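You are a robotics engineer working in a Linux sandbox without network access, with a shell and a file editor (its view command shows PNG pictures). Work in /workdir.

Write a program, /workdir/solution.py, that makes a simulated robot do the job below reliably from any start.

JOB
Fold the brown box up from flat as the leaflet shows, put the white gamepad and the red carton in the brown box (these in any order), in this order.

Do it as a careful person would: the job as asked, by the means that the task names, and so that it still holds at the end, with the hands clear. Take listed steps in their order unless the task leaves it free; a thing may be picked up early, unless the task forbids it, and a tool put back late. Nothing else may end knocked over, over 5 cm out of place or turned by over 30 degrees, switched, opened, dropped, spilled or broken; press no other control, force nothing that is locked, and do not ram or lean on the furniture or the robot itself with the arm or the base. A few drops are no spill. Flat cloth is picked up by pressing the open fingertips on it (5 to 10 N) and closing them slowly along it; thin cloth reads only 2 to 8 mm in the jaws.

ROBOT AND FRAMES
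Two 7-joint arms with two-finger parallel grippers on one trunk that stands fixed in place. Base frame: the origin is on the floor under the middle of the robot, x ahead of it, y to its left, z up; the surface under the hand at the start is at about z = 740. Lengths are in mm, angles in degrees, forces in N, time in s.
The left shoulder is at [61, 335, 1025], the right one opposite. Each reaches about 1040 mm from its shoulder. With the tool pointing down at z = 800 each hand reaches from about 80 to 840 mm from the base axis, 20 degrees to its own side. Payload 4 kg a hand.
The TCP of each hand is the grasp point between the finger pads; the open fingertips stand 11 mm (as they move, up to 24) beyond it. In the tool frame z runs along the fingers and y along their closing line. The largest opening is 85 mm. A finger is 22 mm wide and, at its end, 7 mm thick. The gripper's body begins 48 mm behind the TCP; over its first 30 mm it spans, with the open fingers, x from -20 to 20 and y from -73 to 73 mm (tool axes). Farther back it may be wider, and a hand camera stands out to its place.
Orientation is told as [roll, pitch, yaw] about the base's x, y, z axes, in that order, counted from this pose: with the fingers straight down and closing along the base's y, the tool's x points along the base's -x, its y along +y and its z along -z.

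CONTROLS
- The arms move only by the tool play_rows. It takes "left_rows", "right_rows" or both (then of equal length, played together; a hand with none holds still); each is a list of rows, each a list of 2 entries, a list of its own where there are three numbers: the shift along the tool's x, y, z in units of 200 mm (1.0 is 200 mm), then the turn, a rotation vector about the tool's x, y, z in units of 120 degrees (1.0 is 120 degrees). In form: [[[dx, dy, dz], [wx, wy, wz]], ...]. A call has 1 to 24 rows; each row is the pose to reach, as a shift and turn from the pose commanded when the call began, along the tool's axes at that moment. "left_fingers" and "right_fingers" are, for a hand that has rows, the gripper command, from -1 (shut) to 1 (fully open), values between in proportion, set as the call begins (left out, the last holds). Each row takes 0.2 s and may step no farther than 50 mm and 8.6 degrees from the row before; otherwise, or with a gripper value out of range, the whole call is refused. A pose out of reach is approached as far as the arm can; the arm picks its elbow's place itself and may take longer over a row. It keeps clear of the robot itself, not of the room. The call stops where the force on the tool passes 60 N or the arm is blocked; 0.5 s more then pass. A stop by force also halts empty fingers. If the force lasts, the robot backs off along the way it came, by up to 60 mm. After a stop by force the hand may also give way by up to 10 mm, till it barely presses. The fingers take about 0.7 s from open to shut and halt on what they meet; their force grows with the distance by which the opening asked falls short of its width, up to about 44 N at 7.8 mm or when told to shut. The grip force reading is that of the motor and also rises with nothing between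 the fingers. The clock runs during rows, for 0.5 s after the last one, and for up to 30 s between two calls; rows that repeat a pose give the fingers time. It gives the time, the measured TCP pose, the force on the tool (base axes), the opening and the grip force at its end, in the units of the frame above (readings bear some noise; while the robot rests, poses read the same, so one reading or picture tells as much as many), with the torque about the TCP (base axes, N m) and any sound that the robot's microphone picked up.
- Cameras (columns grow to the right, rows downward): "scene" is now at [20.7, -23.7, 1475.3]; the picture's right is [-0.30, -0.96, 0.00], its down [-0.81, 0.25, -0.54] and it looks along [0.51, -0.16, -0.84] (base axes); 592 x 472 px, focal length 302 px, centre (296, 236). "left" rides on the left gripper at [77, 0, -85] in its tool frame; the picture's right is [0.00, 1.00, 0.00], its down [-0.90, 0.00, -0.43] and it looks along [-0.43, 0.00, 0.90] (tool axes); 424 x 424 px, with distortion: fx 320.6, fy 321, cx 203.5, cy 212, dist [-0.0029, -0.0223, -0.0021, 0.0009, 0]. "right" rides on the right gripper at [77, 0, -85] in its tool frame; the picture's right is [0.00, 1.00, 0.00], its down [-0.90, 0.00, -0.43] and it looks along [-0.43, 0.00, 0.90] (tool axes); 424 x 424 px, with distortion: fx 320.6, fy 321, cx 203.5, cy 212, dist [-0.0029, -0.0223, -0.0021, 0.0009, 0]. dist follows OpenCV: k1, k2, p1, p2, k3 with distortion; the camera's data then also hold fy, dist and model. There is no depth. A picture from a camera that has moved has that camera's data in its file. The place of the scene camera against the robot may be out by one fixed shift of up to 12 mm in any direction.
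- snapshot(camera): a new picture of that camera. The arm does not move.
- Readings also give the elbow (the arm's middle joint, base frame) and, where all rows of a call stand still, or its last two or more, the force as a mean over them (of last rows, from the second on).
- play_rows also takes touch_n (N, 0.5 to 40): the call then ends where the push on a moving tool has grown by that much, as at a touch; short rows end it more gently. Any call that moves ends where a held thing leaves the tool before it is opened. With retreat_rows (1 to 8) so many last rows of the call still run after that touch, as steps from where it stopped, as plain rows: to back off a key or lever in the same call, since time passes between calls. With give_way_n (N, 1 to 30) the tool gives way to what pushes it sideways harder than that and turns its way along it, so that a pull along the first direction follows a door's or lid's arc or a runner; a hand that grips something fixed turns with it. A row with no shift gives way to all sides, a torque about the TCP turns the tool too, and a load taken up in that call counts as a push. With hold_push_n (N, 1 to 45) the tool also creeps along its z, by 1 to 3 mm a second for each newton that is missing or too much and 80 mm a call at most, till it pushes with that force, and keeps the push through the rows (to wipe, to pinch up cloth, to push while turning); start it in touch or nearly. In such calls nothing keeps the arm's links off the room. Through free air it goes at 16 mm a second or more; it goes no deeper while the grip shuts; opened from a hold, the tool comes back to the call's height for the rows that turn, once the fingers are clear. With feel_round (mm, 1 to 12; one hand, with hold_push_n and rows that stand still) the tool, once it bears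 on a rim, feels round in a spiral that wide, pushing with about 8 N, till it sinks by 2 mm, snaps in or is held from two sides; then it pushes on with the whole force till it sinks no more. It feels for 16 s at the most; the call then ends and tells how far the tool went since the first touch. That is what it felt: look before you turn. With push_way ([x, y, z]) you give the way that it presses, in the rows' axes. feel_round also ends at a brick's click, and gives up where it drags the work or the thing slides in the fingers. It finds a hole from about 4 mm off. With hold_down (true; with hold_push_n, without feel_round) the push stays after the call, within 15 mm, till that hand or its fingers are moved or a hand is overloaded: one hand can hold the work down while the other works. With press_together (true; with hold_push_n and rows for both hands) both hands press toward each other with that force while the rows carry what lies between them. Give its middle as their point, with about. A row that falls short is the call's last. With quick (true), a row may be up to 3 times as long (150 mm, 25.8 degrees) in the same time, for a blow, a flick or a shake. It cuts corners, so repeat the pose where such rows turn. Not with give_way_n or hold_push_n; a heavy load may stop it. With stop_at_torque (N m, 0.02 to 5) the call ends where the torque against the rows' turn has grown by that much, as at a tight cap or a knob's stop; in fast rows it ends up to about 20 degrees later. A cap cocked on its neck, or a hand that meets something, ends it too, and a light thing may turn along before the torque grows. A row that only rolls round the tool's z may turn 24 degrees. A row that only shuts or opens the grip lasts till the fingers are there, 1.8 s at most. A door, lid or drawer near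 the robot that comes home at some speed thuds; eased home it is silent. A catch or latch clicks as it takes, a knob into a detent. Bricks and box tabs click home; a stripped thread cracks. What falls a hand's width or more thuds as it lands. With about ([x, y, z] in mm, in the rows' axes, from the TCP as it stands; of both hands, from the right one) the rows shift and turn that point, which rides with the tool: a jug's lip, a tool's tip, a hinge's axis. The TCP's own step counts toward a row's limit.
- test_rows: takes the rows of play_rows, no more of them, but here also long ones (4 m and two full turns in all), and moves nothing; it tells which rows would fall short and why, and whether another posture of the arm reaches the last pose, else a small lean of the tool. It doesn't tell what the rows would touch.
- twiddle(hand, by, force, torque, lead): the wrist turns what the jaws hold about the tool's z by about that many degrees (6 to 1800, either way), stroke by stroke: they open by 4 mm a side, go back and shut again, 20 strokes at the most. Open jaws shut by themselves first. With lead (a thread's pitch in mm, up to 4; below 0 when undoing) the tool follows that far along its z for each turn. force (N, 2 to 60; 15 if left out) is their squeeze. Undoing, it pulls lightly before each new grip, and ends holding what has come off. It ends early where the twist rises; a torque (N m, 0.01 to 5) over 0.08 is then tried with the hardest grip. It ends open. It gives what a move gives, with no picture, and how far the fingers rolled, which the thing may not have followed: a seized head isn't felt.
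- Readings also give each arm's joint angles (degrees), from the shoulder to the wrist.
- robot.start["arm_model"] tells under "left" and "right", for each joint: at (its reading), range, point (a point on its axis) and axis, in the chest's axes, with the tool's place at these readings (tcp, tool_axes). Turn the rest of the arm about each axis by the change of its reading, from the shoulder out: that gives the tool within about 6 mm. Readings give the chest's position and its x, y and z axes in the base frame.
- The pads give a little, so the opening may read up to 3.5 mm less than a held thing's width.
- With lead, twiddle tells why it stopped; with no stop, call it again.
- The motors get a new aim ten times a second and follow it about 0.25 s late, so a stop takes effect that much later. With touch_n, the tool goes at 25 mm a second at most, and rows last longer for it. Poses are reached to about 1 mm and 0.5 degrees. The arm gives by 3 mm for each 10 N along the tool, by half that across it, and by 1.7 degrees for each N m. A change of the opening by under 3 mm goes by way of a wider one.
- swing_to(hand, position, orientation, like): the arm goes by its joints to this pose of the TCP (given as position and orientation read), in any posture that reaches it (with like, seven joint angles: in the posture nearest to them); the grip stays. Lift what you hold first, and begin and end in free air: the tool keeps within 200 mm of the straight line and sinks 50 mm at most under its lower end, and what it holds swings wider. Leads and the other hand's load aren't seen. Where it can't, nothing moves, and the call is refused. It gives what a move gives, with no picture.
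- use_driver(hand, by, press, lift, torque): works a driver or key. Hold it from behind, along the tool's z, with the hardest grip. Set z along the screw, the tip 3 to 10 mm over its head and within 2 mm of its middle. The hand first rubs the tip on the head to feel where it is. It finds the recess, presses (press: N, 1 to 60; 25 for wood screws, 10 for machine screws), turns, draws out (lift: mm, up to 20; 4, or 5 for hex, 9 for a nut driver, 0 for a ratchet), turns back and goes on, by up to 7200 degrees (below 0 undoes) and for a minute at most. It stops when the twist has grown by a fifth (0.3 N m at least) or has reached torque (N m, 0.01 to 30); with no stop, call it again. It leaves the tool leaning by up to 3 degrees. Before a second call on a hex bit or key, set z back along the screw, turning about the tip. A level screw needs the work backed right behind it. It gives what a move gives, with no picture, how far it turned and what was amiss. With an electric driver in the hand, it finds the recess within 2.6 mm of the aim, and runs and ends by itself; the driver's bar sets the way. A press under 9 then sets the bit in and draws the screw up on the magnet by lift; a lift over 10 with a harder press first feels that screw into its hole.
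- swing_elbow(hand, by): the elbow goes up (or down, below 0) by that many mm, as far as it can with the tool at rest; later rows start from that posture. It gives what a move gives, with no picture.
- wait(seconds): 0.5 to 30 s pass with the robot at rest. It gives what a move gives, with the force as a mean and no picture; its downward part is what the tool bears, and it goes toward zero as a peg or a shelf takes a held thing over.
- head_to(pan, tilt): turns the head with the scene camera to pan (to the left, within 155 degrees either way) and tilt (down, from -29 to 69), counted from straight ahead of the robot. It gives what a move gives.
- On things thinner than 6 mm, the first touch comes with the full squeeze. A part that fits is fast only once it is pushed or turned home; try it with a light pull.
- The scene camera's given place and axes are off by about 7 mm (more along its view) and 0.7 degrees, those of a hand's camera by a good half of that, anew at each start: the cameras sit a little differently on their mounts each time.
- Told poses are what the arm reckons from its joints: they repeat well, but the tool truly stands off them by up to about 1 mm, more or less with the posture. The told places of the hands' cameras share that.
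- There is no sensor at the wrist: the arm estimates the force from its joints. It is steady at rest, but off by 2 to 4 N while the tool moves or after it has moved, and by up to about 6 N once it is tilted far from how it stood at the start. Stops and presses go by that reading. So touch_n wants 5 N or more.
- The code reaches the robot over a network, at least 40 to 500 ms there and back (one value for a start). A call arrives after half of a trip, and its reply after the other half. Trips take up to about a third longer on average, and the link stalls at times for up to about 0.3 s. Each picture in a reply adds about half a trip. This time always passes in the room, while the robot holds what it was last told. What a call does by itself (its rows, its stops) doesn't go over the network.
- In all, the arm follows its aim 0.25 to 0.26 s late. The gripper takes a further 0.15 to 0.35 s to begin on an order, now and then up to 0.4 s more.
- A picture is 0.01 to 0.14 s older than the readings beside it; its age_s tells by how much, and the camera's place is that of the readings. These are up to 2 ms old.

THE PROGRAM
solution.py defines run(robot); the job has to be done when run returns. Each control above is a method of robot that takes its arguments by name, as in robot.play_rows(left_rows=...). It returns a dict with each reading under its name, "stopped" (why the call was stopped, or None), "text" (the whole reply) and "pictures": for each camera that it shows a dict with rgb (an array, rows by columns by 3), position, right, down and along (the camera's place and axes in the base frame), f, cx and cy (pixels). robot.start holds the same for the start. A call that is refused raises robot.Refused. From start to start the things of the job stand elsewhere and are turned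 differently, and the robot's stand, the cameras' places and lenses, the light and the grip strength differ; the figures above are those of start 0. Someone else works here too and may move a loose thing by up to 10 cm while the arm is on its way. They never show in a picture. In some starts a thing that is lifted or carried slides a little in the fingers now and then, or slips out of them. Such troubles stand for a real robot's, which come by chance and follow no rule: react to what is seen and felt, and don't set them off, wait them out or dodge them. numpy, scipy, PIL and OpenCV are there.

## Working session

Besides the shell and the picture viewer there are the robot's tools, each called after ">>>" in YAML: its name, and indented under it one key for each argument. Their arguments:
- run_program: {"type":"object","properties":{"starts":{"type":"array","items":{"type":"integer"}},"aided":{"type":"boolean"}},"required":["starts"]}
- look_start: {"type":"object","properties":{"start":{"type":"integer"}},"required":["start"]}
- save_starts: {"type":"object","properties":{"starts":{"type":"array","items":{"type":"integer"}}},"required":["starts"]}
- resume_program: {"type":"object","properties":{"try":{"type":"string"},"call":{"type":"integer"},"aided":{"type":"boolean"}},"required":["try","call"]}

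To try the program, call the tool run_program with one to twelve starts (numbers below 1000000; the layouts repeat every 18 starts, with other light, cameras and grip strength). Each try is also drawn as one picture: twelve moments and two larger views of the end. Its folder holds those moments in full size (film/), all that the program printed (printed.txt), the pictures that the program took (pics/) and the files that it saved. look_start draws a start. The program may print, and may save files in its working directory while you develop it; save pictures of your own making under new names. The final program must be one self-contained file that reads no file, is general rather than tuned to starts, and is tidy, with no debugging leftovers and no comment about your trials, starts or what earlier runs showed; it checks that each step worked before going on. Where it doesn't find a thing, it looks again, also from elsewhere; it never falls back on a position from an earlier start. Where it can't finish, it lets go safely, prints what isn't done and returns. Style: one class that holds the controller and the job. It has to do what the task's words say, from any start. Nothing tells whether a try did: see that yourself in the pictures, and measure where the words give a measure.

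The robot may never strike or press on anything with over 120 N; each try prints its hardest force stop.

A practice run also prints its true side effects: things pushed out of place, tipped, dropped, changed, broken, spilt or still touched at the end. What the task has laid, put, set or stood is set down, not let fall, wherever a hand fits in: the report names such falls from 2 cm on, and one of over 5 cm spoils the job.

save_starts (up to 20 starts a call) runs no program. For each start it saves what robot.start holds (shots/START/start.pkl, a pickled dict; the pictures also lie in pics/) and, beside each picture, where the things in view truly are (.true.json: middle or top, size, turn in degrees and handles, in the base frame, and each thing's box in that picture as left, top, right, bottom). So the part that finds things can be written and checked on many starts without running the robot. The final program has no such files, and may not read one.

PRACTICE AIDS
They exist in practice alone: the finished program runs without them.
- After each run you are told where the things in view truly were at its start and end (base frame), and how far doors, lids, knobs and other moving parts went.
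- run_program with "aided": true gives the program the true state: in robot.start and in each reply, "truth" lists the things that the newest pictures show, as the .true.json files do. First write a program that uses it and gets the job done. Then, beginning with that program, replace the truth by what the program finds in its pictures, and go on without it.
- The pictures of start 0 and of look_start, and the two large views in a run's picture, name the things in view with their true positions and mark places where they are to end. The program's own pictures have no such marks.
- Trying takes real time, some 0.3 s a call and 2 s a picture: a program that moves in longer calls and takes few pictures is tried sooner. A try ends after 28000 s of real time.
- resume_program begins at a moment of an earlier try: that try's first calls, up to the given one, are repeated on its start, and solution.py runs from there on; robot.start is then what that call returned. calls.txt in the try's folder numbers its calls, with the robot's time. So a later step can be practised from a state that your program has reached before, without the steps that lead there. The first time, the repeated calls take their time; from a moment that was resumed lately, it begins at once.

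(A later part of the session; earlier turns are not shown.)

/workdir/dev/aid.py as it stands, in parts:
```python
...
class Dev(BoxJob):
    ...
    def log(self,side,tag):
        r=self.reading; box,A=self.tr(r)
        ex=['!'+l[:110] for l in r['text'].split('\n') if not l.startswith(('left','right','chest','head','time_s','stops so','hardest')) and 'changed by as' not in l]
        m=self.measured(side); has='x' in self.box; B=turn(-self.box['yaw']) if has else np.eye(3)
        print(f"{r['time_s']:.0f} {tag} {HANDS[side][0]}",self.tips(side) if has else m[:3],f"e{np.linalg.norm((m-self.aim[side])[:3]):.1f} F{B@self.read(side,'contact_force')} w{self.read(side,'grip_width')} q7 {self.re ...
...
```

```bash
cd /workdir; cat > dev/sum.sh <<'E'
#!/bin/bash
cd /workdir; for d in runs/$1_start*; do echo "== $d"; grep "STEP.*False\|Stopped\|Error\|one:\|CALIB" $d/log.txt | cut -c1-130; grep '!' $d/log.txt | awk -F'!' '{split($1,a," "); printf "%s %s !%s | ", a[1],a[2],substr($2,1,60)}'; echo; done
E
chmod +x dev/sum.sh; dev/sum.sh 029
```

```text
== runs/029_start22
  CALIB [ 0.8  1.  -0.2] [-3.8 -2.   3.4  0.3  0.1 -0.4] [-0.5 -0.6 12.2  0.2  0.1  0.1]
STEP lock_end (1, 0) False t336
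STEP raise_end (-1, 0) False t383
STEP lock_end (-1, 0) False t444
STEP put_in ('white gamepad', 0) False t541
STEP put_in ('red carton', 0) False t673
STEP put_in ('red carton', 1) False t702
STEP put_in ('red carton', 2) False t798
STEP put_in ('red carton', 3) False t826
STEP put_in ('red carton', 4) False t924
Stopped: the step 'put in' keeps failing
Not done: the red carton is not in the box
498 lock_end !heard: click, click | 686 travel:pick !the right upper arm leant on something, up to 83 N  | 690 lower !the right upper arm leant on something, up to 64 N  | 694 lower !the right upper arm leant on something, up to 71 N  | 698 lower !the right upper arm leant on something, up to 68 N  | 811 travel:pick !the right upper arm leant on something, up to 62 N  | 814 lower !the right upper arm leant on something, up to 66 N  | 818 lower !the right upper arm leant on something, up to 68 N  | 822 lower !the right upper arm leant on something, up to 66 N  | 
== runs/029_start23
  CALIB [ 0.   0.5 -0.1] [ 0.8 -1.2 11.7 -0.5  0.2 -0.4] [-0.3  0.2  1.3  0.1  0.2 -0.6]
STEP fold_ear (1, -1, 0) False t153
STEP fold_ear (1, -1, 1) False t164
STEP fold_ear (1, -1, 2) False t174
STEP fold_ear (1, -1, 3) False t184
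STEP fold_ear (1, -1, 4) False t195
Stopped: the step 'fold ear' keeps failing
Not done: the brown box is not folded up; the white gamepad is not in the box; the red carton is not in the box
147 travel:fold_ear !the right upper arm leant on something, up to 69 N  | 153 travel:survey !the right upper arm leant on something, up to 15 N | 158 travel:fold_ear !the right upper arm leant on something, up to 67 N  | 164 travel:survey !the right upper arm leant on something, up to 9 N | 169 travel:fold_ear !the right upper arm leant on something, up to 64 N  | 179 travel:fold_ear !the right upper arm leant on something, up to 80 N  | 184 travel:survey !the right upper arm leant on something, up to 38 N | 190 travel:fold_ear !the right upper arm leant on something, up to 70 N  | 195 travel:survey !the right upper arm leant on something, up to 20 N | 
== runs/029_start25
  CALIB [0.9 0.1 0.2] [ 1.2  0.9  8.1  0.4 -0.1 -0. ] [ 0.4  3.9 10.3  0.1 -0.1 -0. ]
Done: the box is folded up and both things lie in it.
363 lock_end !heard: click, click | 459 lock_end !heard: click, click | 
== runs/029_start27
  CALIB [ 0.3  0.5 -0.5] [ 1.2 -3.5  4.4  0.5  0.1  0.5] [ 3.4 -0.1  3.2  0.7  0.2  0.1]
STEP fold_wall (-1, 0) False t71
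STEP fold_wall (1, 0) False t153
STEP lock_end (1, 0) False t398
STEP lock_end (1, 1) False t408
STEP lock_end (-1, 0) False t554
STEP lock_end (-1, 1) False t564
Done: the box is folded up and both things lie in it.
464 lock_end !heard: click, click | 619 lock_end !heard: click, click | 
== runs/029_start29
  CALIB [ 0.2 -0.1  0.6] [-1.9 -3.1  7.4  0.1  0.1 -0.5] [ 1.8 -1.7  5.3  0.1  0.1 -0.1]
STEP fold_wall (-1, 0) False t80
STEP lock_end (1, 0) False t399
STEP lock_end (-1, 0) False t580
STEP put_in ('white gamepad', 0) False t689
STEP put_in ('red carton', 0) False t836
STEP put_in ('red carton', 1) False t944
STEP put_in ('red carton', 2) False t1051
STEP put_in ('red carton', 3) False t1158
STEP put_in ('red carton', 4) False t1266
Stopped: the step 'put in' keeps failing
Not done: the red carton is not in the box

== runs/029_start30
  CALIB [1.7 0.8 0.3] [-1.6 -1.4  0.8  0.4  0.2  0.1] [-1.6  4.8 -3.7  0.4  0.2  0.5]
STEP put_in ('red carton', 0) False t480
STEP put_in ('red carton', 1) False t488
STEP put_in ('red carton', 2) False t497
STEP put_in ('red carton', 3) False t505
STEP put_in ('red carton', 4) False t514
Stopped: the step 'put in' keeps failing
Not done: the red carton is not in the box
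317 lock_end !heard: click, click | 406 lock_end !heard: click, click | 
== runs/029_start31
  CALIB [ 0.8 -0.8  0.5] [ 0.  -1.2  2.1  0.2  0.2 -0.6] [ 0.3  2.5 -2.4 -0.1  0.9 -0. ]
STEP put_in ('red carton', 0) False t481
STEP put_in ('red carton', 1) False t503
STEP put_in ('red carton', 2) False t524
STEP put_in ('red carton', 3) False t545
STEP put_in ('red carton', 4) False t565
Stopped: the step 'put in' keeps failing
Not done: the red carton is not in the box
320 lock_end !heard: click, click | 411 lock_end !heard: click, click | 468 travel:pick !the right upper arm leant on something, up to 16 N  | 470 lower !the right upper arm leant on something, up to 64 N  | 474 lower !the right upper arm leant on something, up to 66 N  | 477 lower !the right upper arm leant on something, up to 63 N  | 491 travel:pick !the right upper arm leant on something, up to 69 N  | 494 lower !the right upper arm leant on something, up to 64 N  | 497 lower !the right upper arm leant on something, up to 68 N  | 500 lower !the right upper arm leant on something, up to 71 N  | 512 travel:pick !the right upper arm leant on something, up to 83 N  | 515 lower !the right upper arm leant on something, up to 62 N  | 518 lower !the right upper arm leant on something, up to 65 N  | 520 lower !the right upper arm leant on something, up to 64 N  | 533 travel:pick !the right upper arm leant on something, up to 78 N  | 536 lower !the right upper arm leant on something, up to 67 N  | 538 lower !the right upper arm leant on something, up to 63 N  | 541 lower !the right upper arm leant on something, up to 77 N  | 554 travel:pick !the right upper arm leant on something, up to 82 N  | 556 lower !the right upper arm leant on something, up to 64 N  | 559 lower !the right upper arm leant on something, up to 64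 N  | 562 lower !the right upper arm leant on something, up to 67 N  | 
== runs/029_start34
  CALIB [-0.7  0.5  0.1] [-2.2 -0.2 -4.9  0.3 -0.3  0.5] [ 3.5 -4.3 -3.9  0.5 -0.1 -0.1]
STEP lock_end (1, 0) False t364
STEP lock_end (-1, 0) False t523
STEP put_in ('white gamepad', 0) False t642
STEP put_in ('white gamepad', 1) False t690
STEP put_in ('white gamepad', 2) False t715
Stopped: the box is not seen well enough
Not done: the white gamepad is not in the box; the red carton is not in the box
426 lock_end !heard: click, click | 626 travel:pick !the right upper arm leant on something, up to 57 N  | 632 travel:pick !the right upper arm leant on something, up to 13 N | 635 lower !the right upper arm leant on something, up to 59 N  | 638 lower !the right upper arm leant on something, up to 81 N  | 649 travel:pick !the right upper arm leant on something, up to 46 N  | 655 travel:pick !the right upper arm leant on something, up to 35 N  | 661 lower !the right upper arm leant on something, up to 66 N  | 665 lower !the right upper arm leant on something, up to 67 N  | 668 lower !the right upper arm leant on something, up to 71 N  | 669 travel:survey !the right upper arm leant on something, up to 22 N  | 672 travel:park !the right upper arm leant on something, up to 34 N  | 674 travel:survey !the right upper arm leant on something, up to 66 N  | 697 travel:pick !the right upper arm leant on something, up to 45 N  | 702 travel:pick !the right upper arm leant on something, up to 46 N  | 706 lower !the right upper arm leant on something, up to 70 N  | 709 lower !the right upper arm leant on something, up to 67 N  | 713 lower !the right upper arm leant on something, up to 78 N  | 723 travel:pick !the right upper arm leant on something, up to 167 N  | 729 travel:pick !the right upper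 arm leant on something, up to 30 N  | 732 lower !the right upper arm leant on something, up to 65 N  | 738 lower !the right upper arm leant on something, up to 72 N  | 741 lower !the right upper arm leant on something, up to 63 N  | 743 travel:survey !the right upper arm leant on something, up to 21 N  | 745 travel:park !the right upper arm leant on something, up to 22 N  | 747 travel:survey !the right upper arm leant on something, up to 24 N  | 751 travel:park !the right upper arm leant on something, up to 22 N | 754 travel:survey !the right upper arm leant on something, up to 69 N  | 766 travel:park !the right upper arm leant on something, up to 55 N  | 
```

```bash
cd /workdir; ls; ls dev runs | head -120; wc -l dev/p*.py dev/*.sh dev/aid.py
```

```text
__pycache__
dev
pics
runs
shots
solution.py
start0
summ.py
dev:
aid.py
base.py
exp.py
kin.py
lk.py
mk.sh
mock.py
mont.py
old
p0_head.py
p1_vision.py
p2_move.py
p3_look.py
p4_fold.py
p5_items.py
rect.py
run_final.py
run_fold.py
sum.sh

runs:
002_start16
003_start2
004_start2
005_start2
006_start2
007_start2
008_start2
009_start2
010_start2
011_start2
012_start2
013_start2
014_start2
015_start2
016_start2
017_start2
018_start2
019_start2
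020_start2
021_start2
022_start2
023_start2
024_start2
025_start2
026_start2
027_start2
028_start12
028_start15
028_start2
028_start9
029_start22
029_start23
029_start25
029_start27
029_start29
029_start30
029_start31
029_start34
  134 dev/p0_head.py
  207 dev/p1_vision.py
  135 dev/p2_move.py
   71 dev/p3_look.py
  242 dev/p4_fold.py
  146 dev/p5_items.py
    2 dev/mk.sh
    2 dev/sum.sh
   52 dev/aid.py
  991 total
```

```bash
cd /workdir; cat dev/p0_head.py dev/p1_vision.py
```

```text
"""Fold the flat brown box up, then put the white gamepad and the red carton into it.

Box frame: the origin is on the table under the middle of the base, x runs across the box (away
from the robot) and y along it (to the left). A side is +1 or -1: sx picks a long wall, sy picks
an end of the box, and also the hand on that side (+1 is the left one).

Each long wall has an ear at either end. Each end is an outer wall, a narrow strip and an inner
wall: it rises, rolls over the two ears and locks with its tabs in the base.

An aim is a hand's pose as six numbers: the place of the shut fingertips, the heading of the hand
camera (degrees from straight ahead) and the level part of the unit vector from tips to wrist.
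"""
import math

import cv2
import numpy as np
from scipy.optimize import least_squares
from scipy.spatial.transform import Rotation

LEFT, RIGHT = SIDES = (1, -1)
HANDS = {LEFT: "left", RIGHT: "right"}
CORNERS = ((1, 1), (1, -1), (-1, -1), (-1, 1))
UP = np.array([0, 0, 1.0, 0, 0, 0])

TABLE = 740.0
TIP = 24.2                  # shut fingertips beyond the TCP
PAD_X, PAD_Y = 11.0, 7.0    # half width and thickness of a fingertip

CARD = 2.5
HINGE_Z = 1.3
HALF_X, HALF_Y = 66.5, 108.3    # hinges of the long walls and of the ends
EAR_Y = 104.8                   # hinges of the ears
ROOM_Y = 100.0                  # half the inside length of the finished box
WALL, OUTER, STRIP, INNER = 61.5, 63.0, 6.7, 58.5
EAR = ((2.5, 0), (2.5, 57.7), (6, 61.2), (43.5, 61.2), (56, 37.2), (59, 0))    # (up, out from the hinge)

GAMEPAD, CARTON = "white gamepad", "red carton"
SIZES = {GAMEPAD: (125.0, 52.0, 21.0), CARTON: (60.0, 34.0, 31.0)}


# -------------------------------------------------------------------- geometry

def cos(degrees):
    return math.cos(math.radians(degrees))


def sin(degrees):
    return math.sin(math.radians(degrees))


def turn(degrees):
    """Rotation about the vertical."""
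    return np.array([[cos(degrees), -sin(degrees), 0], [sin(degrees), cos(degrees), 0], [0, 0, 1]])


def wrap(degrees, period=360.0):
    return (degrees + period / 2) % period - period / 2


def tilt(lean):
    """The least rotation that takes the vertical to the unit vector with this level part."""
    size = math.hypot(*lean)
    scale = math.asin(size) / size if size > 1e-9 else 1.0
    return Rotation.from_rotvec([-lean[1] * scale, lean[0] * scale, 0]).as_matrix()


def tool_pose(aim):
    """TCP position and tool axes of an aim."""
    axes = tilt(aim[4:]) @ turn(aim[3]) @ np.diag([1.0, -1.0, -1.0])
    return aim[:3] - TIP * axes[:, 2], axes


def shortfall(width):
    """How far the fingertips at this opening stay behind the shut ones."""
    return TIP + 33 - math.sqrt(57.5 ** 2 - (width / 2 - 5.5) ** 2)


def to_base(thing, points):
    """Points in the frame of a thing (x, y, yaw) that lies on the table, in the base frame."""
    return np.asarray(points, float) @ turn(thing["yaw"]).T + [thing["x"], thing["y"], TABLE]


def to_thing(thing, point):
    return (np.asarray(point[:3], float) - [thing["x"], thing["y"], TABLE]) @ turn(thing["yaw"])


def moved(one, other):
    """About how far (mm) two poses of a thing are apart."""
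    return math.hypot(one["x"] - other["x"], one["y"] - other["y"]) + abs(wrap(one["yaw"] - other["yaw"], 180))


def wall_point(sx, angle, up, y, inward=0.0):
    """A point on a long wall, or off its inner face, in the box frame."""
    return (sx * (HALF_X + up * cos(angle) + (HINGE_Z - inward) * sin(angle)), y,
            HINGE_Z + up * sin(angle) + (HINGE_Z + inward) * cos(angle))


def ear_outline(sx, sy, wall, angle):
    return [wall_point(sx, wall, up, sy * (EAR_Y + out * cos(angle)), out * sin(angle)) for up, out in EAR]


def end_point(rise, roll, along, off=0.0):
    """(distance from the box's middle, height) of a point on an end's inner wall, or off its back."""
    return (HALF_Y + OUTER * cos(rise) + STRIP * cos(rise + roll / 2)
            + along * cos(rise + roll) + off * sin(rise + roll),
            HINGE_Z + OUTER * sin(rise) + STRIP * sin(rise + roll / 2)
            + along * sin(rise + roll) - off * cos(rise + roll))


def box_panels(box):
    """The panels of the box, folded as far as its angles say, as polygons in the base frame."""
    panels = [[(sx * HALF_X, sy * HALF_Y, CARD) for sx, sy in CORNERS]]
    for sx in SIDES:
        wall = box["wall", sx]
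        panels.append([wall_point(sx, wall, WALL * (top > 0), sy * (EAR_Y + HINGE_Z)) for top, sy in CORNERS])
        panels += [ear_outline(sx, sy, wall, box["ear", sx, sy]) for sy in SIDES]
    for sy in SIDES:
        rise, roll = box["rise", sy], box["roll", sy]
        foot, top = (HALF_Y, HINGE_Z), end_point(rise, 0, -STRIP)
        bend, edge = end_point(rise, roll, 0), end_point(rise, roll, INNER)
        for lines in (((foot, HALF_X), (top, HALF_X)), ((top, 62.5), (bend, 62.5)), ((bend, 62.5), (edge, 60.0))):
            panels.append([(sx * half, sy * (u + HINGE_Z * sin(rise)), z + HINGE_Z)
                           for line, sx in CORNERS for (u, z), half in [lines[line > 0]]])
    return [to_base(box, panel) for panel in panels]


def block_panels(thing):
    """The top and the sides of a block-shaped thing."""
    length, breadth, height = thing["size"]
    foot = to_base(thing, [(sx * length / 2, sy * breadth / 2, 0) for sx, sy in CORNERS])
    top = foot + [0, 0, height]
    return [top] + [np.array([foot[k - 1], foot[k], top[k], top[k - 1]]) for k in range(4)]


# ---------------------------------------------------------------------- vision

def remounted(picture, mount):
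    """The picture with its camera shifted (mm) and turned (degrees) along its own axes."""
    axes = np.array([picture["right"], picture["down"], picture["along"]])
    return dict(picture, eye=picture["position"] + np.asarray(mount[:3]) @ axes,
                axes=Rotation.from_rotvec(mount[3:], degrees=True).as_matrix() @ axes)


def project(picture, points):
    seen = (points - picture["eye"]) @ picture["axes"].T
    depth = np.maximum(seen[..., 2], 20.0)
    x, y = seen[..., 0] / depth, seen[..., 1] / depth
    k1, k2, p1, p2, k3 = picture.get("dist", np.zeros(5))
    r = np.minimum(x * x + y * y, 1.5)
    gain = 1 + r * (k1 + r * (k2 + r * k3))
    x, y = x * gain + 2 * p1 * x * y + p2 * (r + 2 * x * x), y * gain + p1 * (r + 2 * y * y) + 2 * p2 * x * y
    return np.stack([picture["cx"] + picture["f"] * x, picture["cy"] + picture.get("fy", picture["f"]) * y], -1)


def sample(image, pixels):
    return cv2.remap(image, pixels.astype(np.float32), None, cv2.INTER_LINEAR)


def colour_maps(rgb):
    """Colours against the grey of the room; how brown and how red (0 to 1) each pixel is; where it is lit."""
    rgb = cv2.GaussianBlur(np.float32(rgb), (0, 0), 0.7) + 8
    light = rgb.mean(axis=2)
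    grey = (np.ptp(rgb, axis=2) < 0.28 * light) & (light > 0.55 * np.percentile(light, 90))
    colours = rgb / (np.median(rgb[grey], axis=0) if grey.any() else light.mean())
    red, green, blue = np.moveaxis(np.log(colours), 2, 0)
    redness = np.clip((red - green - np.maximum(green - blue, 0) - 0.15) / 0.4, 0, 1)
    brownness = np.clip((red - blue - 0.06) / 0.36, 0, 1) * (1 - redness)
    return {"colours": colours, "brown": brownness, "lit": np.float32(colours.mean(axis=2) > 0.45),
            "red": cv2.morphologyEx(redness, cv2.MORPH_CLOSE, np.ones((9, 9)))}


def gamepad_face(scale):
    """The gamepad from above, with its cross, label and buttons, at so many mm a pixel."""
    x, y = np.meshgrid(np.arange(-66, 66.1, scale), np.arange(-30, 30.1, scale))

    def patch(at_x, at_y, half_x, half_y, radius=0.0):
        off = np.hypot(np.maximum(abs(x - at_x) - half_x, 0), np.maximum(abs(y - at_y) - half_y, 0))
        return off <= radius

    face = np.full(x.shape + (3,), 0.85, np.float32)
    face[patch(0, 0, 41, 6, 19)] = 1.3
    face[patch(-35, 0, 12, 4) | patch(-35, 0, 4, 12)] = 0.3
    face[patch(-2.5, -10, 6, 2)] = 0.8
    face[patch(0, 11, 14.5, 5)] = 0.55, 0.9, 0.65
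    face[patch(24.5, -7.5, 0, 0, 5)] = 0.35, 0.75, 0.8
    face[patch(37, 0, 0, 0, 5)] = 1.25, 0.7, 0.35
    face[patch(49, 7.5, 0, 0, 5)] = 0.65, 0.4, 0.85
    return cv2.GaussianBlur(face, (0, 0), 0.8)


def carton_face(scale):
    x, y = np.meshgrid(np.arange(-48, 48.1, scale), np.arange(-36, 36.1, scale))
    return cv2.GaussianBlur(np.float32((abs(x) <= 32) & (abs(y) <= 20)), (0, 0), 2 / scale)


def blank_face(box, scale):
    face = np.zeros((2 * int(260 / scale) + 1, 2 * int(150 / scale) + 1), np.float32)
    for panel in box_panels({**box, "x": 0, "y": 0, "yaw": 0}):
        cv2.fillPoly(face, [np.int32(np.round(panel[:, :2] / scale) + np.array(face.shape[::-1]) // 2)], 1.0)
    return face


def match(picture, layer, face, scale, around, span, yaws):
    """Where a level face is best seen within span of a point (x, y, z): a pose with its score."""
    rows, columns = (scale * np.arange(-count, count + 1) for count in np.array(face.shape[:2]) // 2 + span // scale)
    grid = np.dstack([*np.meshgrid(columns, rows), np.zeros((len(rows), len(columns)))])
    floor = (0.35 * face.std()) ** 2 * face.size
    best = {"score": -1.0}
    for yaw in yaws:
        view = sample(picture[layer], project(picture, grid @ turn(yaw).T + around))
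        product = cv2.matchTemplate(view, face, cv2.TM_CCOEFF)
        scores = cv2.matchTemplate(view, face, cv2.TM_CCOEFF_NORMED) * np.clip(product / floor / 3, 0, 1)
        _, score, _, (column, row) = cv2.minMaxLoc(scores)
        if score > best["score"]:
            x, y, _ = turn(yaw) @ grid[row + face.shape[0] // 2, column + face.shape[1] // 2] + around
            best = {"x": x, "y": y, "yaw": float(yaw), "score": score}
    return best


def silhouette(picture, panels):
    mask = np.zeros(picture["lit"].shape, np.uint8)
    pixels = np.int32(8 * project(picture, np.vstack(panels)))
    for polygon in np.split(pixels, np.cumsum([len(panel) for panel in panels])[:-1]):
        cv2.fillPoly(mask, [polygon], 1, shift=3)
    return mask


def rough_box(picture, box, choices):
    """The pose, and the angles among the choices, with which the box best covers the brown in a picture."""
    evidence = np.where(picture["brown"] > 0.6, 1, -picture["lit"]).astype(np.int8)

    def cover(guess):
        return int(evidence[silhouette(picture, box_panels(guess)) > 0].sum())

    def better(guess, others, margin):
        best = max(others, key=cover)
        return best if cover(best) > cover(guess) + margin else guess

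    def refold(guess):
        for name, angles in choices.items():
            guess = better(guess, [{**guess, name: angle} for angle in angles], 250)
        return guess

    def shift(guess):
        for step in (32, 16, 8, 4):
            last = None
            while guess is not last:
                last = guess
                guess = better(guess, [{**guess, name: guess[name] + sign * size} for sign in SIDES
                                       for name, size in (("x", step), ("y", step), ("yaw", step / 2))], 20)
        return guess

    return max(shift(refold(shift(box))), refold(shift(refold(box))), key=cover)


def find_edges(picture, layer, panels, reach):
    """Looks for the colour's edge across the panels' outline.

    Returns the points that found it (as blends of the panels' corners), their normals, the edge's
    pixels, and the number of points at which the outline should have been in view."""
    corners, blends, ways = np.vstack(panels), [], []
    for ring in np.split(np.eye(len(corners)), np.cumsum([len(panel) for panel in panels])[:-1]):
        for start, end in zip(ring, np.roll(ring, 1, axis=0)):
            length = np.linalg.norm((end - start) @ corners)
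            for along in np.arange(4, length - 3, 5):
                blends.append(start + (end - start) * along / length)
                ways.append((end - start) / length)
    blends = np.array(blends)
    pixels = project(picture, blends @ corners)
    normals = (project(picture, (blends + ways) @ corners) - pixels) @ [[0, 1], [-1, 0]]
    normals /= np.linalg.norm(normals, axis=1, keepdims=True) + 1e-9

    def across(image, offsets):
        return sample(image, pixels[:, None] + normals[:, None] * np.asarray(offsets)[..., None])

    mask = silhouette(picture, panels)
    normals[across(mask, [2.5])[:, 0] > 0] *= -1
    on_outline = (across(mask, [-2.5, 2.5, 5, 8]) == [1, 0, 0, 0]).all(axis=1)
    offsets = np.arange(-reach, reach + 0.1, 0.25)
    steps = sum(across(picture[layer], offsets - k) - across(picture[layer], offsets + k) for k in (0.7, 1.5, 2.5)) / 3
    found = offsets[np.argmax(steps - 0.1 * abs(offsets) / reach, axis=1)][:, None]
    in_view = on_outline & (across(picture["lit"], [4, 7]).min(axis=1) > 0.5)
    good = in_view & (steps.max(axis=1) > 0.25) & (across(picture["lit"], found + [3, 5]).min(axis=1) > 0.5)
    return blends[good], normals[good], (pixels + found * normals)[good], int(in_view.sum())


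def fit_outline(pictures, layer, model, values, spread):
    """Fits the values named in spread, so that model(values) has the outline seen in pictures(values).

    The result's score is the share of the outline that lies on an edge."""
    names, scales = list(spread), np.array(list(spread.values()))
    prior = np.array([values[name] for name in names])

    def unpack(change):
        return {**values, **dict(zip(names, prior + change * scales))}

    def misses(change, edges):
        guess = unpack(change)
        corners = np.vstack(model(guess))
        return np.concatenate([((project(picture, blends @ corners) - targets) * normals).sum(axis=1)
                               for picture, (blends, normals, targets, _) in zip(pictures(guess), edges)] + [change])

    change = np.zeros(len(names))
    for reach in (12, 6, 4):
        guess = unpack(change)
        edges = [find_edges(picture, layer, model(guess), reach) for picture in pictures(guess)]
        change = least_squares(misses, change, args=(edges,), loss="cauchy", f_scale=reach / 4, max_nfev=20).x
    hits = np.sum(abs(misses(change, edges)[:-len(names)]) < 2)
    return {**unpack(change), "score": hits / max(sum(edge[3] for edge in edges), 20)}


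def ear_angle(picture, box, sx, sy):
    """The angle at which the flutes in the upper edge of a standing ear are seen."""
    def flutes(angle):
        _, _, _, _, outer, root = to_base(box, ear_outline(sx, sy, box["wall", sx], angle))
        line = root + np.linspace(0.2, 1.0, 21)[:, None] * (outer - root)
        aside = np.cross(outer - root, [0, 0, 1]) / np.linalg.norm(outer - root)
        lines = line + np.arange(-3, 4)[:, None, None] * aside
        light = np.log(sample(picture["colours"][..., 0], project(picture, lines)) + 0.05)
        return np.median(abs(light[:, 2:] - light[:, :-2]), axis=1).mean()

    return float(max(range(-45, 160, 3), key=flutes))


def spot(picture, name, around, span):
    """The pose of the gamepad or the carton, if it is seen lying within span of a place."""
    length, breadth, height = SIZES[name]
    layer, face, turns = ("colours", gamepad_face, 360) if name == GAMEPAD else ("red", carton_face, 180)
    top = TABLE + height + 1
    rough = match(picture, layer, face(3), 3, (around["x"], around["y"], top), span, range(0, turns, 10))
    if rough["score"] < 0.5:
        return None
    if name == GAMEPAD:
        fine = match(picture, layer, face(1), 1, (rough["x"], rough["y"], top), 8, rough["yaw"] + np.arange(-8, 9))
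        fine["size"] = SIZES[name]
    else:
        fine = max((fit_outline(lambda _: [picture], layer, block_panels, {**rough, "size": size}, {"x": 10, "y": 10, "yaw": 10})
                    for size in ((length, breadth, height), (breadth, height, length))), key=lambda fit: fit["score"])
    return fine if fine["score"] > 0.6 else None
```

```bash
cd /workdir; cat dev/p2_move.py dev/p3_look.py
```

```text
class BoxJob:
    """The controller and the job. A step that can't be done raises RuntimeError."""

    def __init__(self, robot):
        self.robot = robot
        self.reading = robot.start
        self.aim = {side: np.zeros(6) for side in SIDES}
        self.aim = {side: self.measured(side) for side in SIDES}
        self.shoulder = {side: np.add(robot.start["chest position"], robot.start["arm_model"][hand]["point"][1])
                         for side, hand in HANDS.items()}
        self.mounts = {camera: np.zeros(6) for camera in ("scene", "left", "right")}
        self.views = {}         # each hand's last picture of the box
        self.holder = None      # the hand that holds the box down
        self.stance = None      # where and how it does so
        self.carried = None     # the aim at which the thing in the right hand was picked up
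        self.clicks = 0
        self.folded = False
        self.packed = {}        # the things last seen in the box
        self.box = {(part, side): 0.0 for part in ("wall", "rise", "roll") for side in SIDES}
        self.box.update({("ear", sx, sy): 0.0 for sx, sy in CORNERS})

    # ------------------------------------------------------------------ moving

    def read(self, side, name):
        return np.array(self.reading[f"{HANDS[side]}_{name}"], float)

    def measured(self, side):
        """The aim at which a hand is read to stand."""
        axes = Rotation.from_euler("xyz", self.read(side, "orientation"), degrees=True).as_matrix()
        axes = axes @ np.diag([-1.0, 1.0, -1.0])
        lean = -axes[:2, 2]
        ahead = tilt(lean).T @ axes[:, 0]
        heading = self.aim[side][3]
        heading += wrap(math.degrees(math.atan2(ahead[1], ahead[0])) - heading)
        return np.r_[self.read(side, "position") + TIP * axes[:, 2], heading, lean]

    def tips(self, side):
        """Where a hand's shut fingertips are, in the box frame."""
        return to_thing(self.box, self.measured(side))

    def play(self, side, aims, width=None, step=40.0, **options):
        """Moves a hand through aims in straight lines; returns why it was stopped, if it was."""
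        path = [self.aim[side]]
        for aim in aims:
            change = aim - path[-1]
            angle = abs(change[3]) / (2 if options.get("quick") else 1) + 65 * np.linalg.norm(change[4:])
            count = max(1, math.ceil(max(np.linalg.norm(change[:3]) / step, angle / 8)))
            path += [aim - change * (1 - k / count) for k in range(1, count + 1)]
        if width is not None:
            options[f"{HANDS[side]}_fingers"] = float(np.clip(width / 42.5 - 1, -1, 1))
        for first in range(1, len(path), 24):
            part = path[first:first + 24]
            origin, axes = tool_pose(self.aim[side])
            options[f"{HANDS[side]}_rows"] = [
                [(axes.T @ (place - origin) / 200).tolist(),
                 (Rotation.from_matrix(axes.T @ frame).as_rotvec(degrees=True) / 120).tolist()]
                for place, frame in map(tool_pose, part)]
            self.reading = self.robot.play_rows(**options)
            self.clicks += self.reading["text"].count("click")
            if self.reading["stopped"]:
                self.aim[side] = (self.aim[side] + part[-1]) / 2    # tells which way round the heading went
                self.aim[side] = self.measured(side)
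                return self.reading["stopped"]
            self.aim[side] = part[-1]
        return None

    def wait(self, seconds):
        self.reading = self.robot.wait(seconds=seconds)

    def settle(self, side, aim):
        """Makes good what a hand stands off its aim, unless something is in its way."""
        for _ in range(3):
            error = self.measured(side) - aim
            if np.linalg.norm(error[:3]) < 3 and abs(error[3]) < 1.5 and np.linalg.norm(error[4:]) < 0.03:
                return True
            self.aim[side] = self.measured(side)
            if np.linalg.norm(self.read(side, "contact_force")) > 10 or self.play(side, [aim, aim]):
                break
        return False

    def travel(self, side, aim, width=None, clear=140.0):
        """Goes up to a clear height over the table, across, and down to an aim in free air."""
        up, over = self.aim[side].copy(), aim.copy()
        up[2] = max(up[2], TABLE + clear)
        over[2] = max(over[2], TABLE + clear)
        return not self.play(side, [up, over, over, aim, aim], width, quick=True) and self.settle(side, aim)

    def reach(self, side, tips, heading, lean=(0.0, 0.0)):
        """An aim, leant as far as it takes to keep the wrist in easy reach and not far out to the side."""
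        hand, shoulder, tips = 334.0, self.shoulder[side], np.asarray(tips, float)
        wrist = tips[:2] + hand * np.asarray(lean)
        wrist[1] = side * min(side * wrist[1], max(side * shoulder[1], side * tips[1] - 20))
        for _ in range(2):
            rise = tips[2] + math.sqrt(max(hand ** 2 - np.sum((wrist - tips[:2]) ** 2), 0)) - shoulder[2]
            out = wrist - shoulder[:2]
            span = np.linalg.norm(out)
            wanted = np.clip(math.hypot(span, rise), 280.0, 718.0)
            wrist = shoulder[:2] + out / span * math.sqrt(wanted ** 2 - rise ** 2)
        if np.linalg.norm(wrist - tips[:2]) > 0.8 * hand:
            raise RuntimeError("it is out of reach")
        return np.r_[tips, heading, (wrist - tips[:2]) / hand]

    def at(self, side, point, heading=0.0, lean=(0.0, 0.0)):
        """An aim given in the box frame."""
        yaw = self.box["yaw"]
        return self.reach(side, to_base(self.box, point), yaw + heading, turn(yaw)[:2, :2] @ lean)

    def inward(self, side, sx, points):
        """A heading (box frame) that keeps the camera over the box while the tips pass these points."""
        if sx < 0:
            return 0.0
        out = to_base(self.box, points) - self.shoulder[side]
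        bearings = np.degrees(np.arctan2(out[:, 1], out[:, 0])) - self.box["yaw"]
        left, right = min(180.0, bearings.min() + 172), max(-180.0, bearings.max() - 172)
        own, other = (left, right) if side == LEFT else (right, left)
        return own if 180 - abs(own) < 3 * (180 - abs(other)) else other

    def take_posture(self, side):
        """Swings an arm to the posture with the elbow up and the wrist in the middle of its range."""
        for x, y in ((450, 220), (400, 280), (500, 160)):
            aim = np.array([x, side * y, TABLE + 260, 0, 0, 0], float)
            try:
                self.reading = self.robot.swing_to(hand=HANDS[side], position=tool_pose(aim)[0].tolist(),
                                                   orientation=[0, 0, 180], like=[15, 15, 0, 95, 0, 70, -15])
            except self.robot.Refused:
                continue
            self.aim[side] = aim
            if self.settle(side, aim):
                return
        raise RuntimeError(f"the {HANDS[side]} arm can't take up its working posture")

    def park(self, side):
        """Takes a hand away from the work, and out of the head camera's view of it."""
        self.travel(side, np.array([440.0, side * 310.0, TABLE + 280, 0, 0, 0]), clear=200)

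    # ----------------------------------------------------------------- looking

    def look(self, camera):
        picture = self.robot.snapshot(camera=camera)["pictures"][camera]
        return remounted({**picture, **colour_maps(picture["rgb"])}, self.mounts[camera])

    def glances(self, pan):
        """Pictures of the table: from the head, then from the right hand at one place after another."""
        self.reading = self.robot.head_to(pan=pan, tilt=55)
        yield self.look("scene")
        for x, y in ((440, -310), (620, -310), (560, -60), (380, -60)):
            self.travel(RIGHT, self.reach(RIGHT, (x, y, TABLE + 290), 0, (-0.2, 0)), 85)
            yield self.look("right")
            yield self.look("scene")

    def lookout(self, side):
        """The aim from which a hand's camera looks straight down: on its end, or into the finished box."""
        return self.at(side, (-35, 0 if self.folded else side * 110, 220), lean=(-sin(20), 0))

    def find_blank(self):
        """Finds the flat box, and sets both hand cameras right by views of it from two directions."""
        for picture in self.glances(-5):
            found = match(picture, "brown", blank_face(self.box, 5), 5, (520, -60, TABLE), 330, range(-90, 90, 5))
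            if found["score"] < 0.6:
                continue
            self.box.update(found)
            views = []
            for side, hand in HANDS.items():
                self.travel(side, self.at(side, (0, side * 150, 230), side * 80), 85)
                views.append((hand, self.look(hand)))
                self.travel(side, self.lookout(side))
                self.views[side] = self.look(hand)
                views.append((hand, self.views[side]))
            spread = {(hand, k): 2.5 if k < 3 else 0.3 for hand in HANDS.values() for k in range(6)}
            fit = fit_outline(lambda guess: [remounted(view, [guess[hand, k] for k in range(6)]) for hand, view in views],
                              "brown", box_panels, {**dict.fromkeys(spread, 0.0), **rough_box(views[-1][1], self.box, {})},
                              {**spread, "x": 10, "y": 10, "yaw": 5})
            if fit["score"] > 0.8:
                self.mounts.update({hand: np.array([fit[hand, k] for k in range(6)]) for hand in HANDS.values()})
                self.box = {name: fit[name] for name in self.box}
                return
            for side in SIDES:
                self.park(side)
        raise RuntimeError("the flat box was not found")

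    def survey(self, side, choices=None):
        """Measures the box with a hand's camera; choices holds the angles that may have changed a lot."""
        for _ in range(4):
            if np.abs(self.aim[side] - self.lookout(side)).max() > 25 or self.read(side, "grip_width") < 80:
                self.travel(side, self.lookout(side), 85)
            picture = self.views[side] = self.look(HANDS[side])
            rough = rough_box(picture, self.box, choices or {})
            near = [("wall", sx) for sx in SIDES] + [("ear", sx, side) for sx in SIDES] + [("rise", side), ("roll", side)]
            spread = {"x": 10, "y": 10, "yaw": 5, **{name: 3 for name in near if rough[name]}}
            fit = fit_outline(lambda _: [picture], "brown", box_panels, rough, spread)
            if fit["score"] < 0.55:
                self.withdraw()
                self.park(side)
                self.box = rough_box(self.look("scene"), self.box, {})
                continue
            last, self.box = self.box, fit
            if moved(fit, last) < 25:
                return
        raise RuntimeError("the box is not seen well enough")

    def clutter(self, side, x, y):
        """How much (0 for bare table) a hand's last picture shows where its fingers would go down."""
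        patch = np.dstack([*np.mgrid[x - 12:x + 16:2, y - 18:y + 19:2], np.full((14, 19), CARD)])
        colours = np.log(sample(self.views[side]["colours"], project(self.views[side], to_base(self.box, patch))) + 0.1)
        return min(max(np.ptp(colours) - 0.35, np.abs(colours).max() - 0.5, 0.0), 1.0)
```

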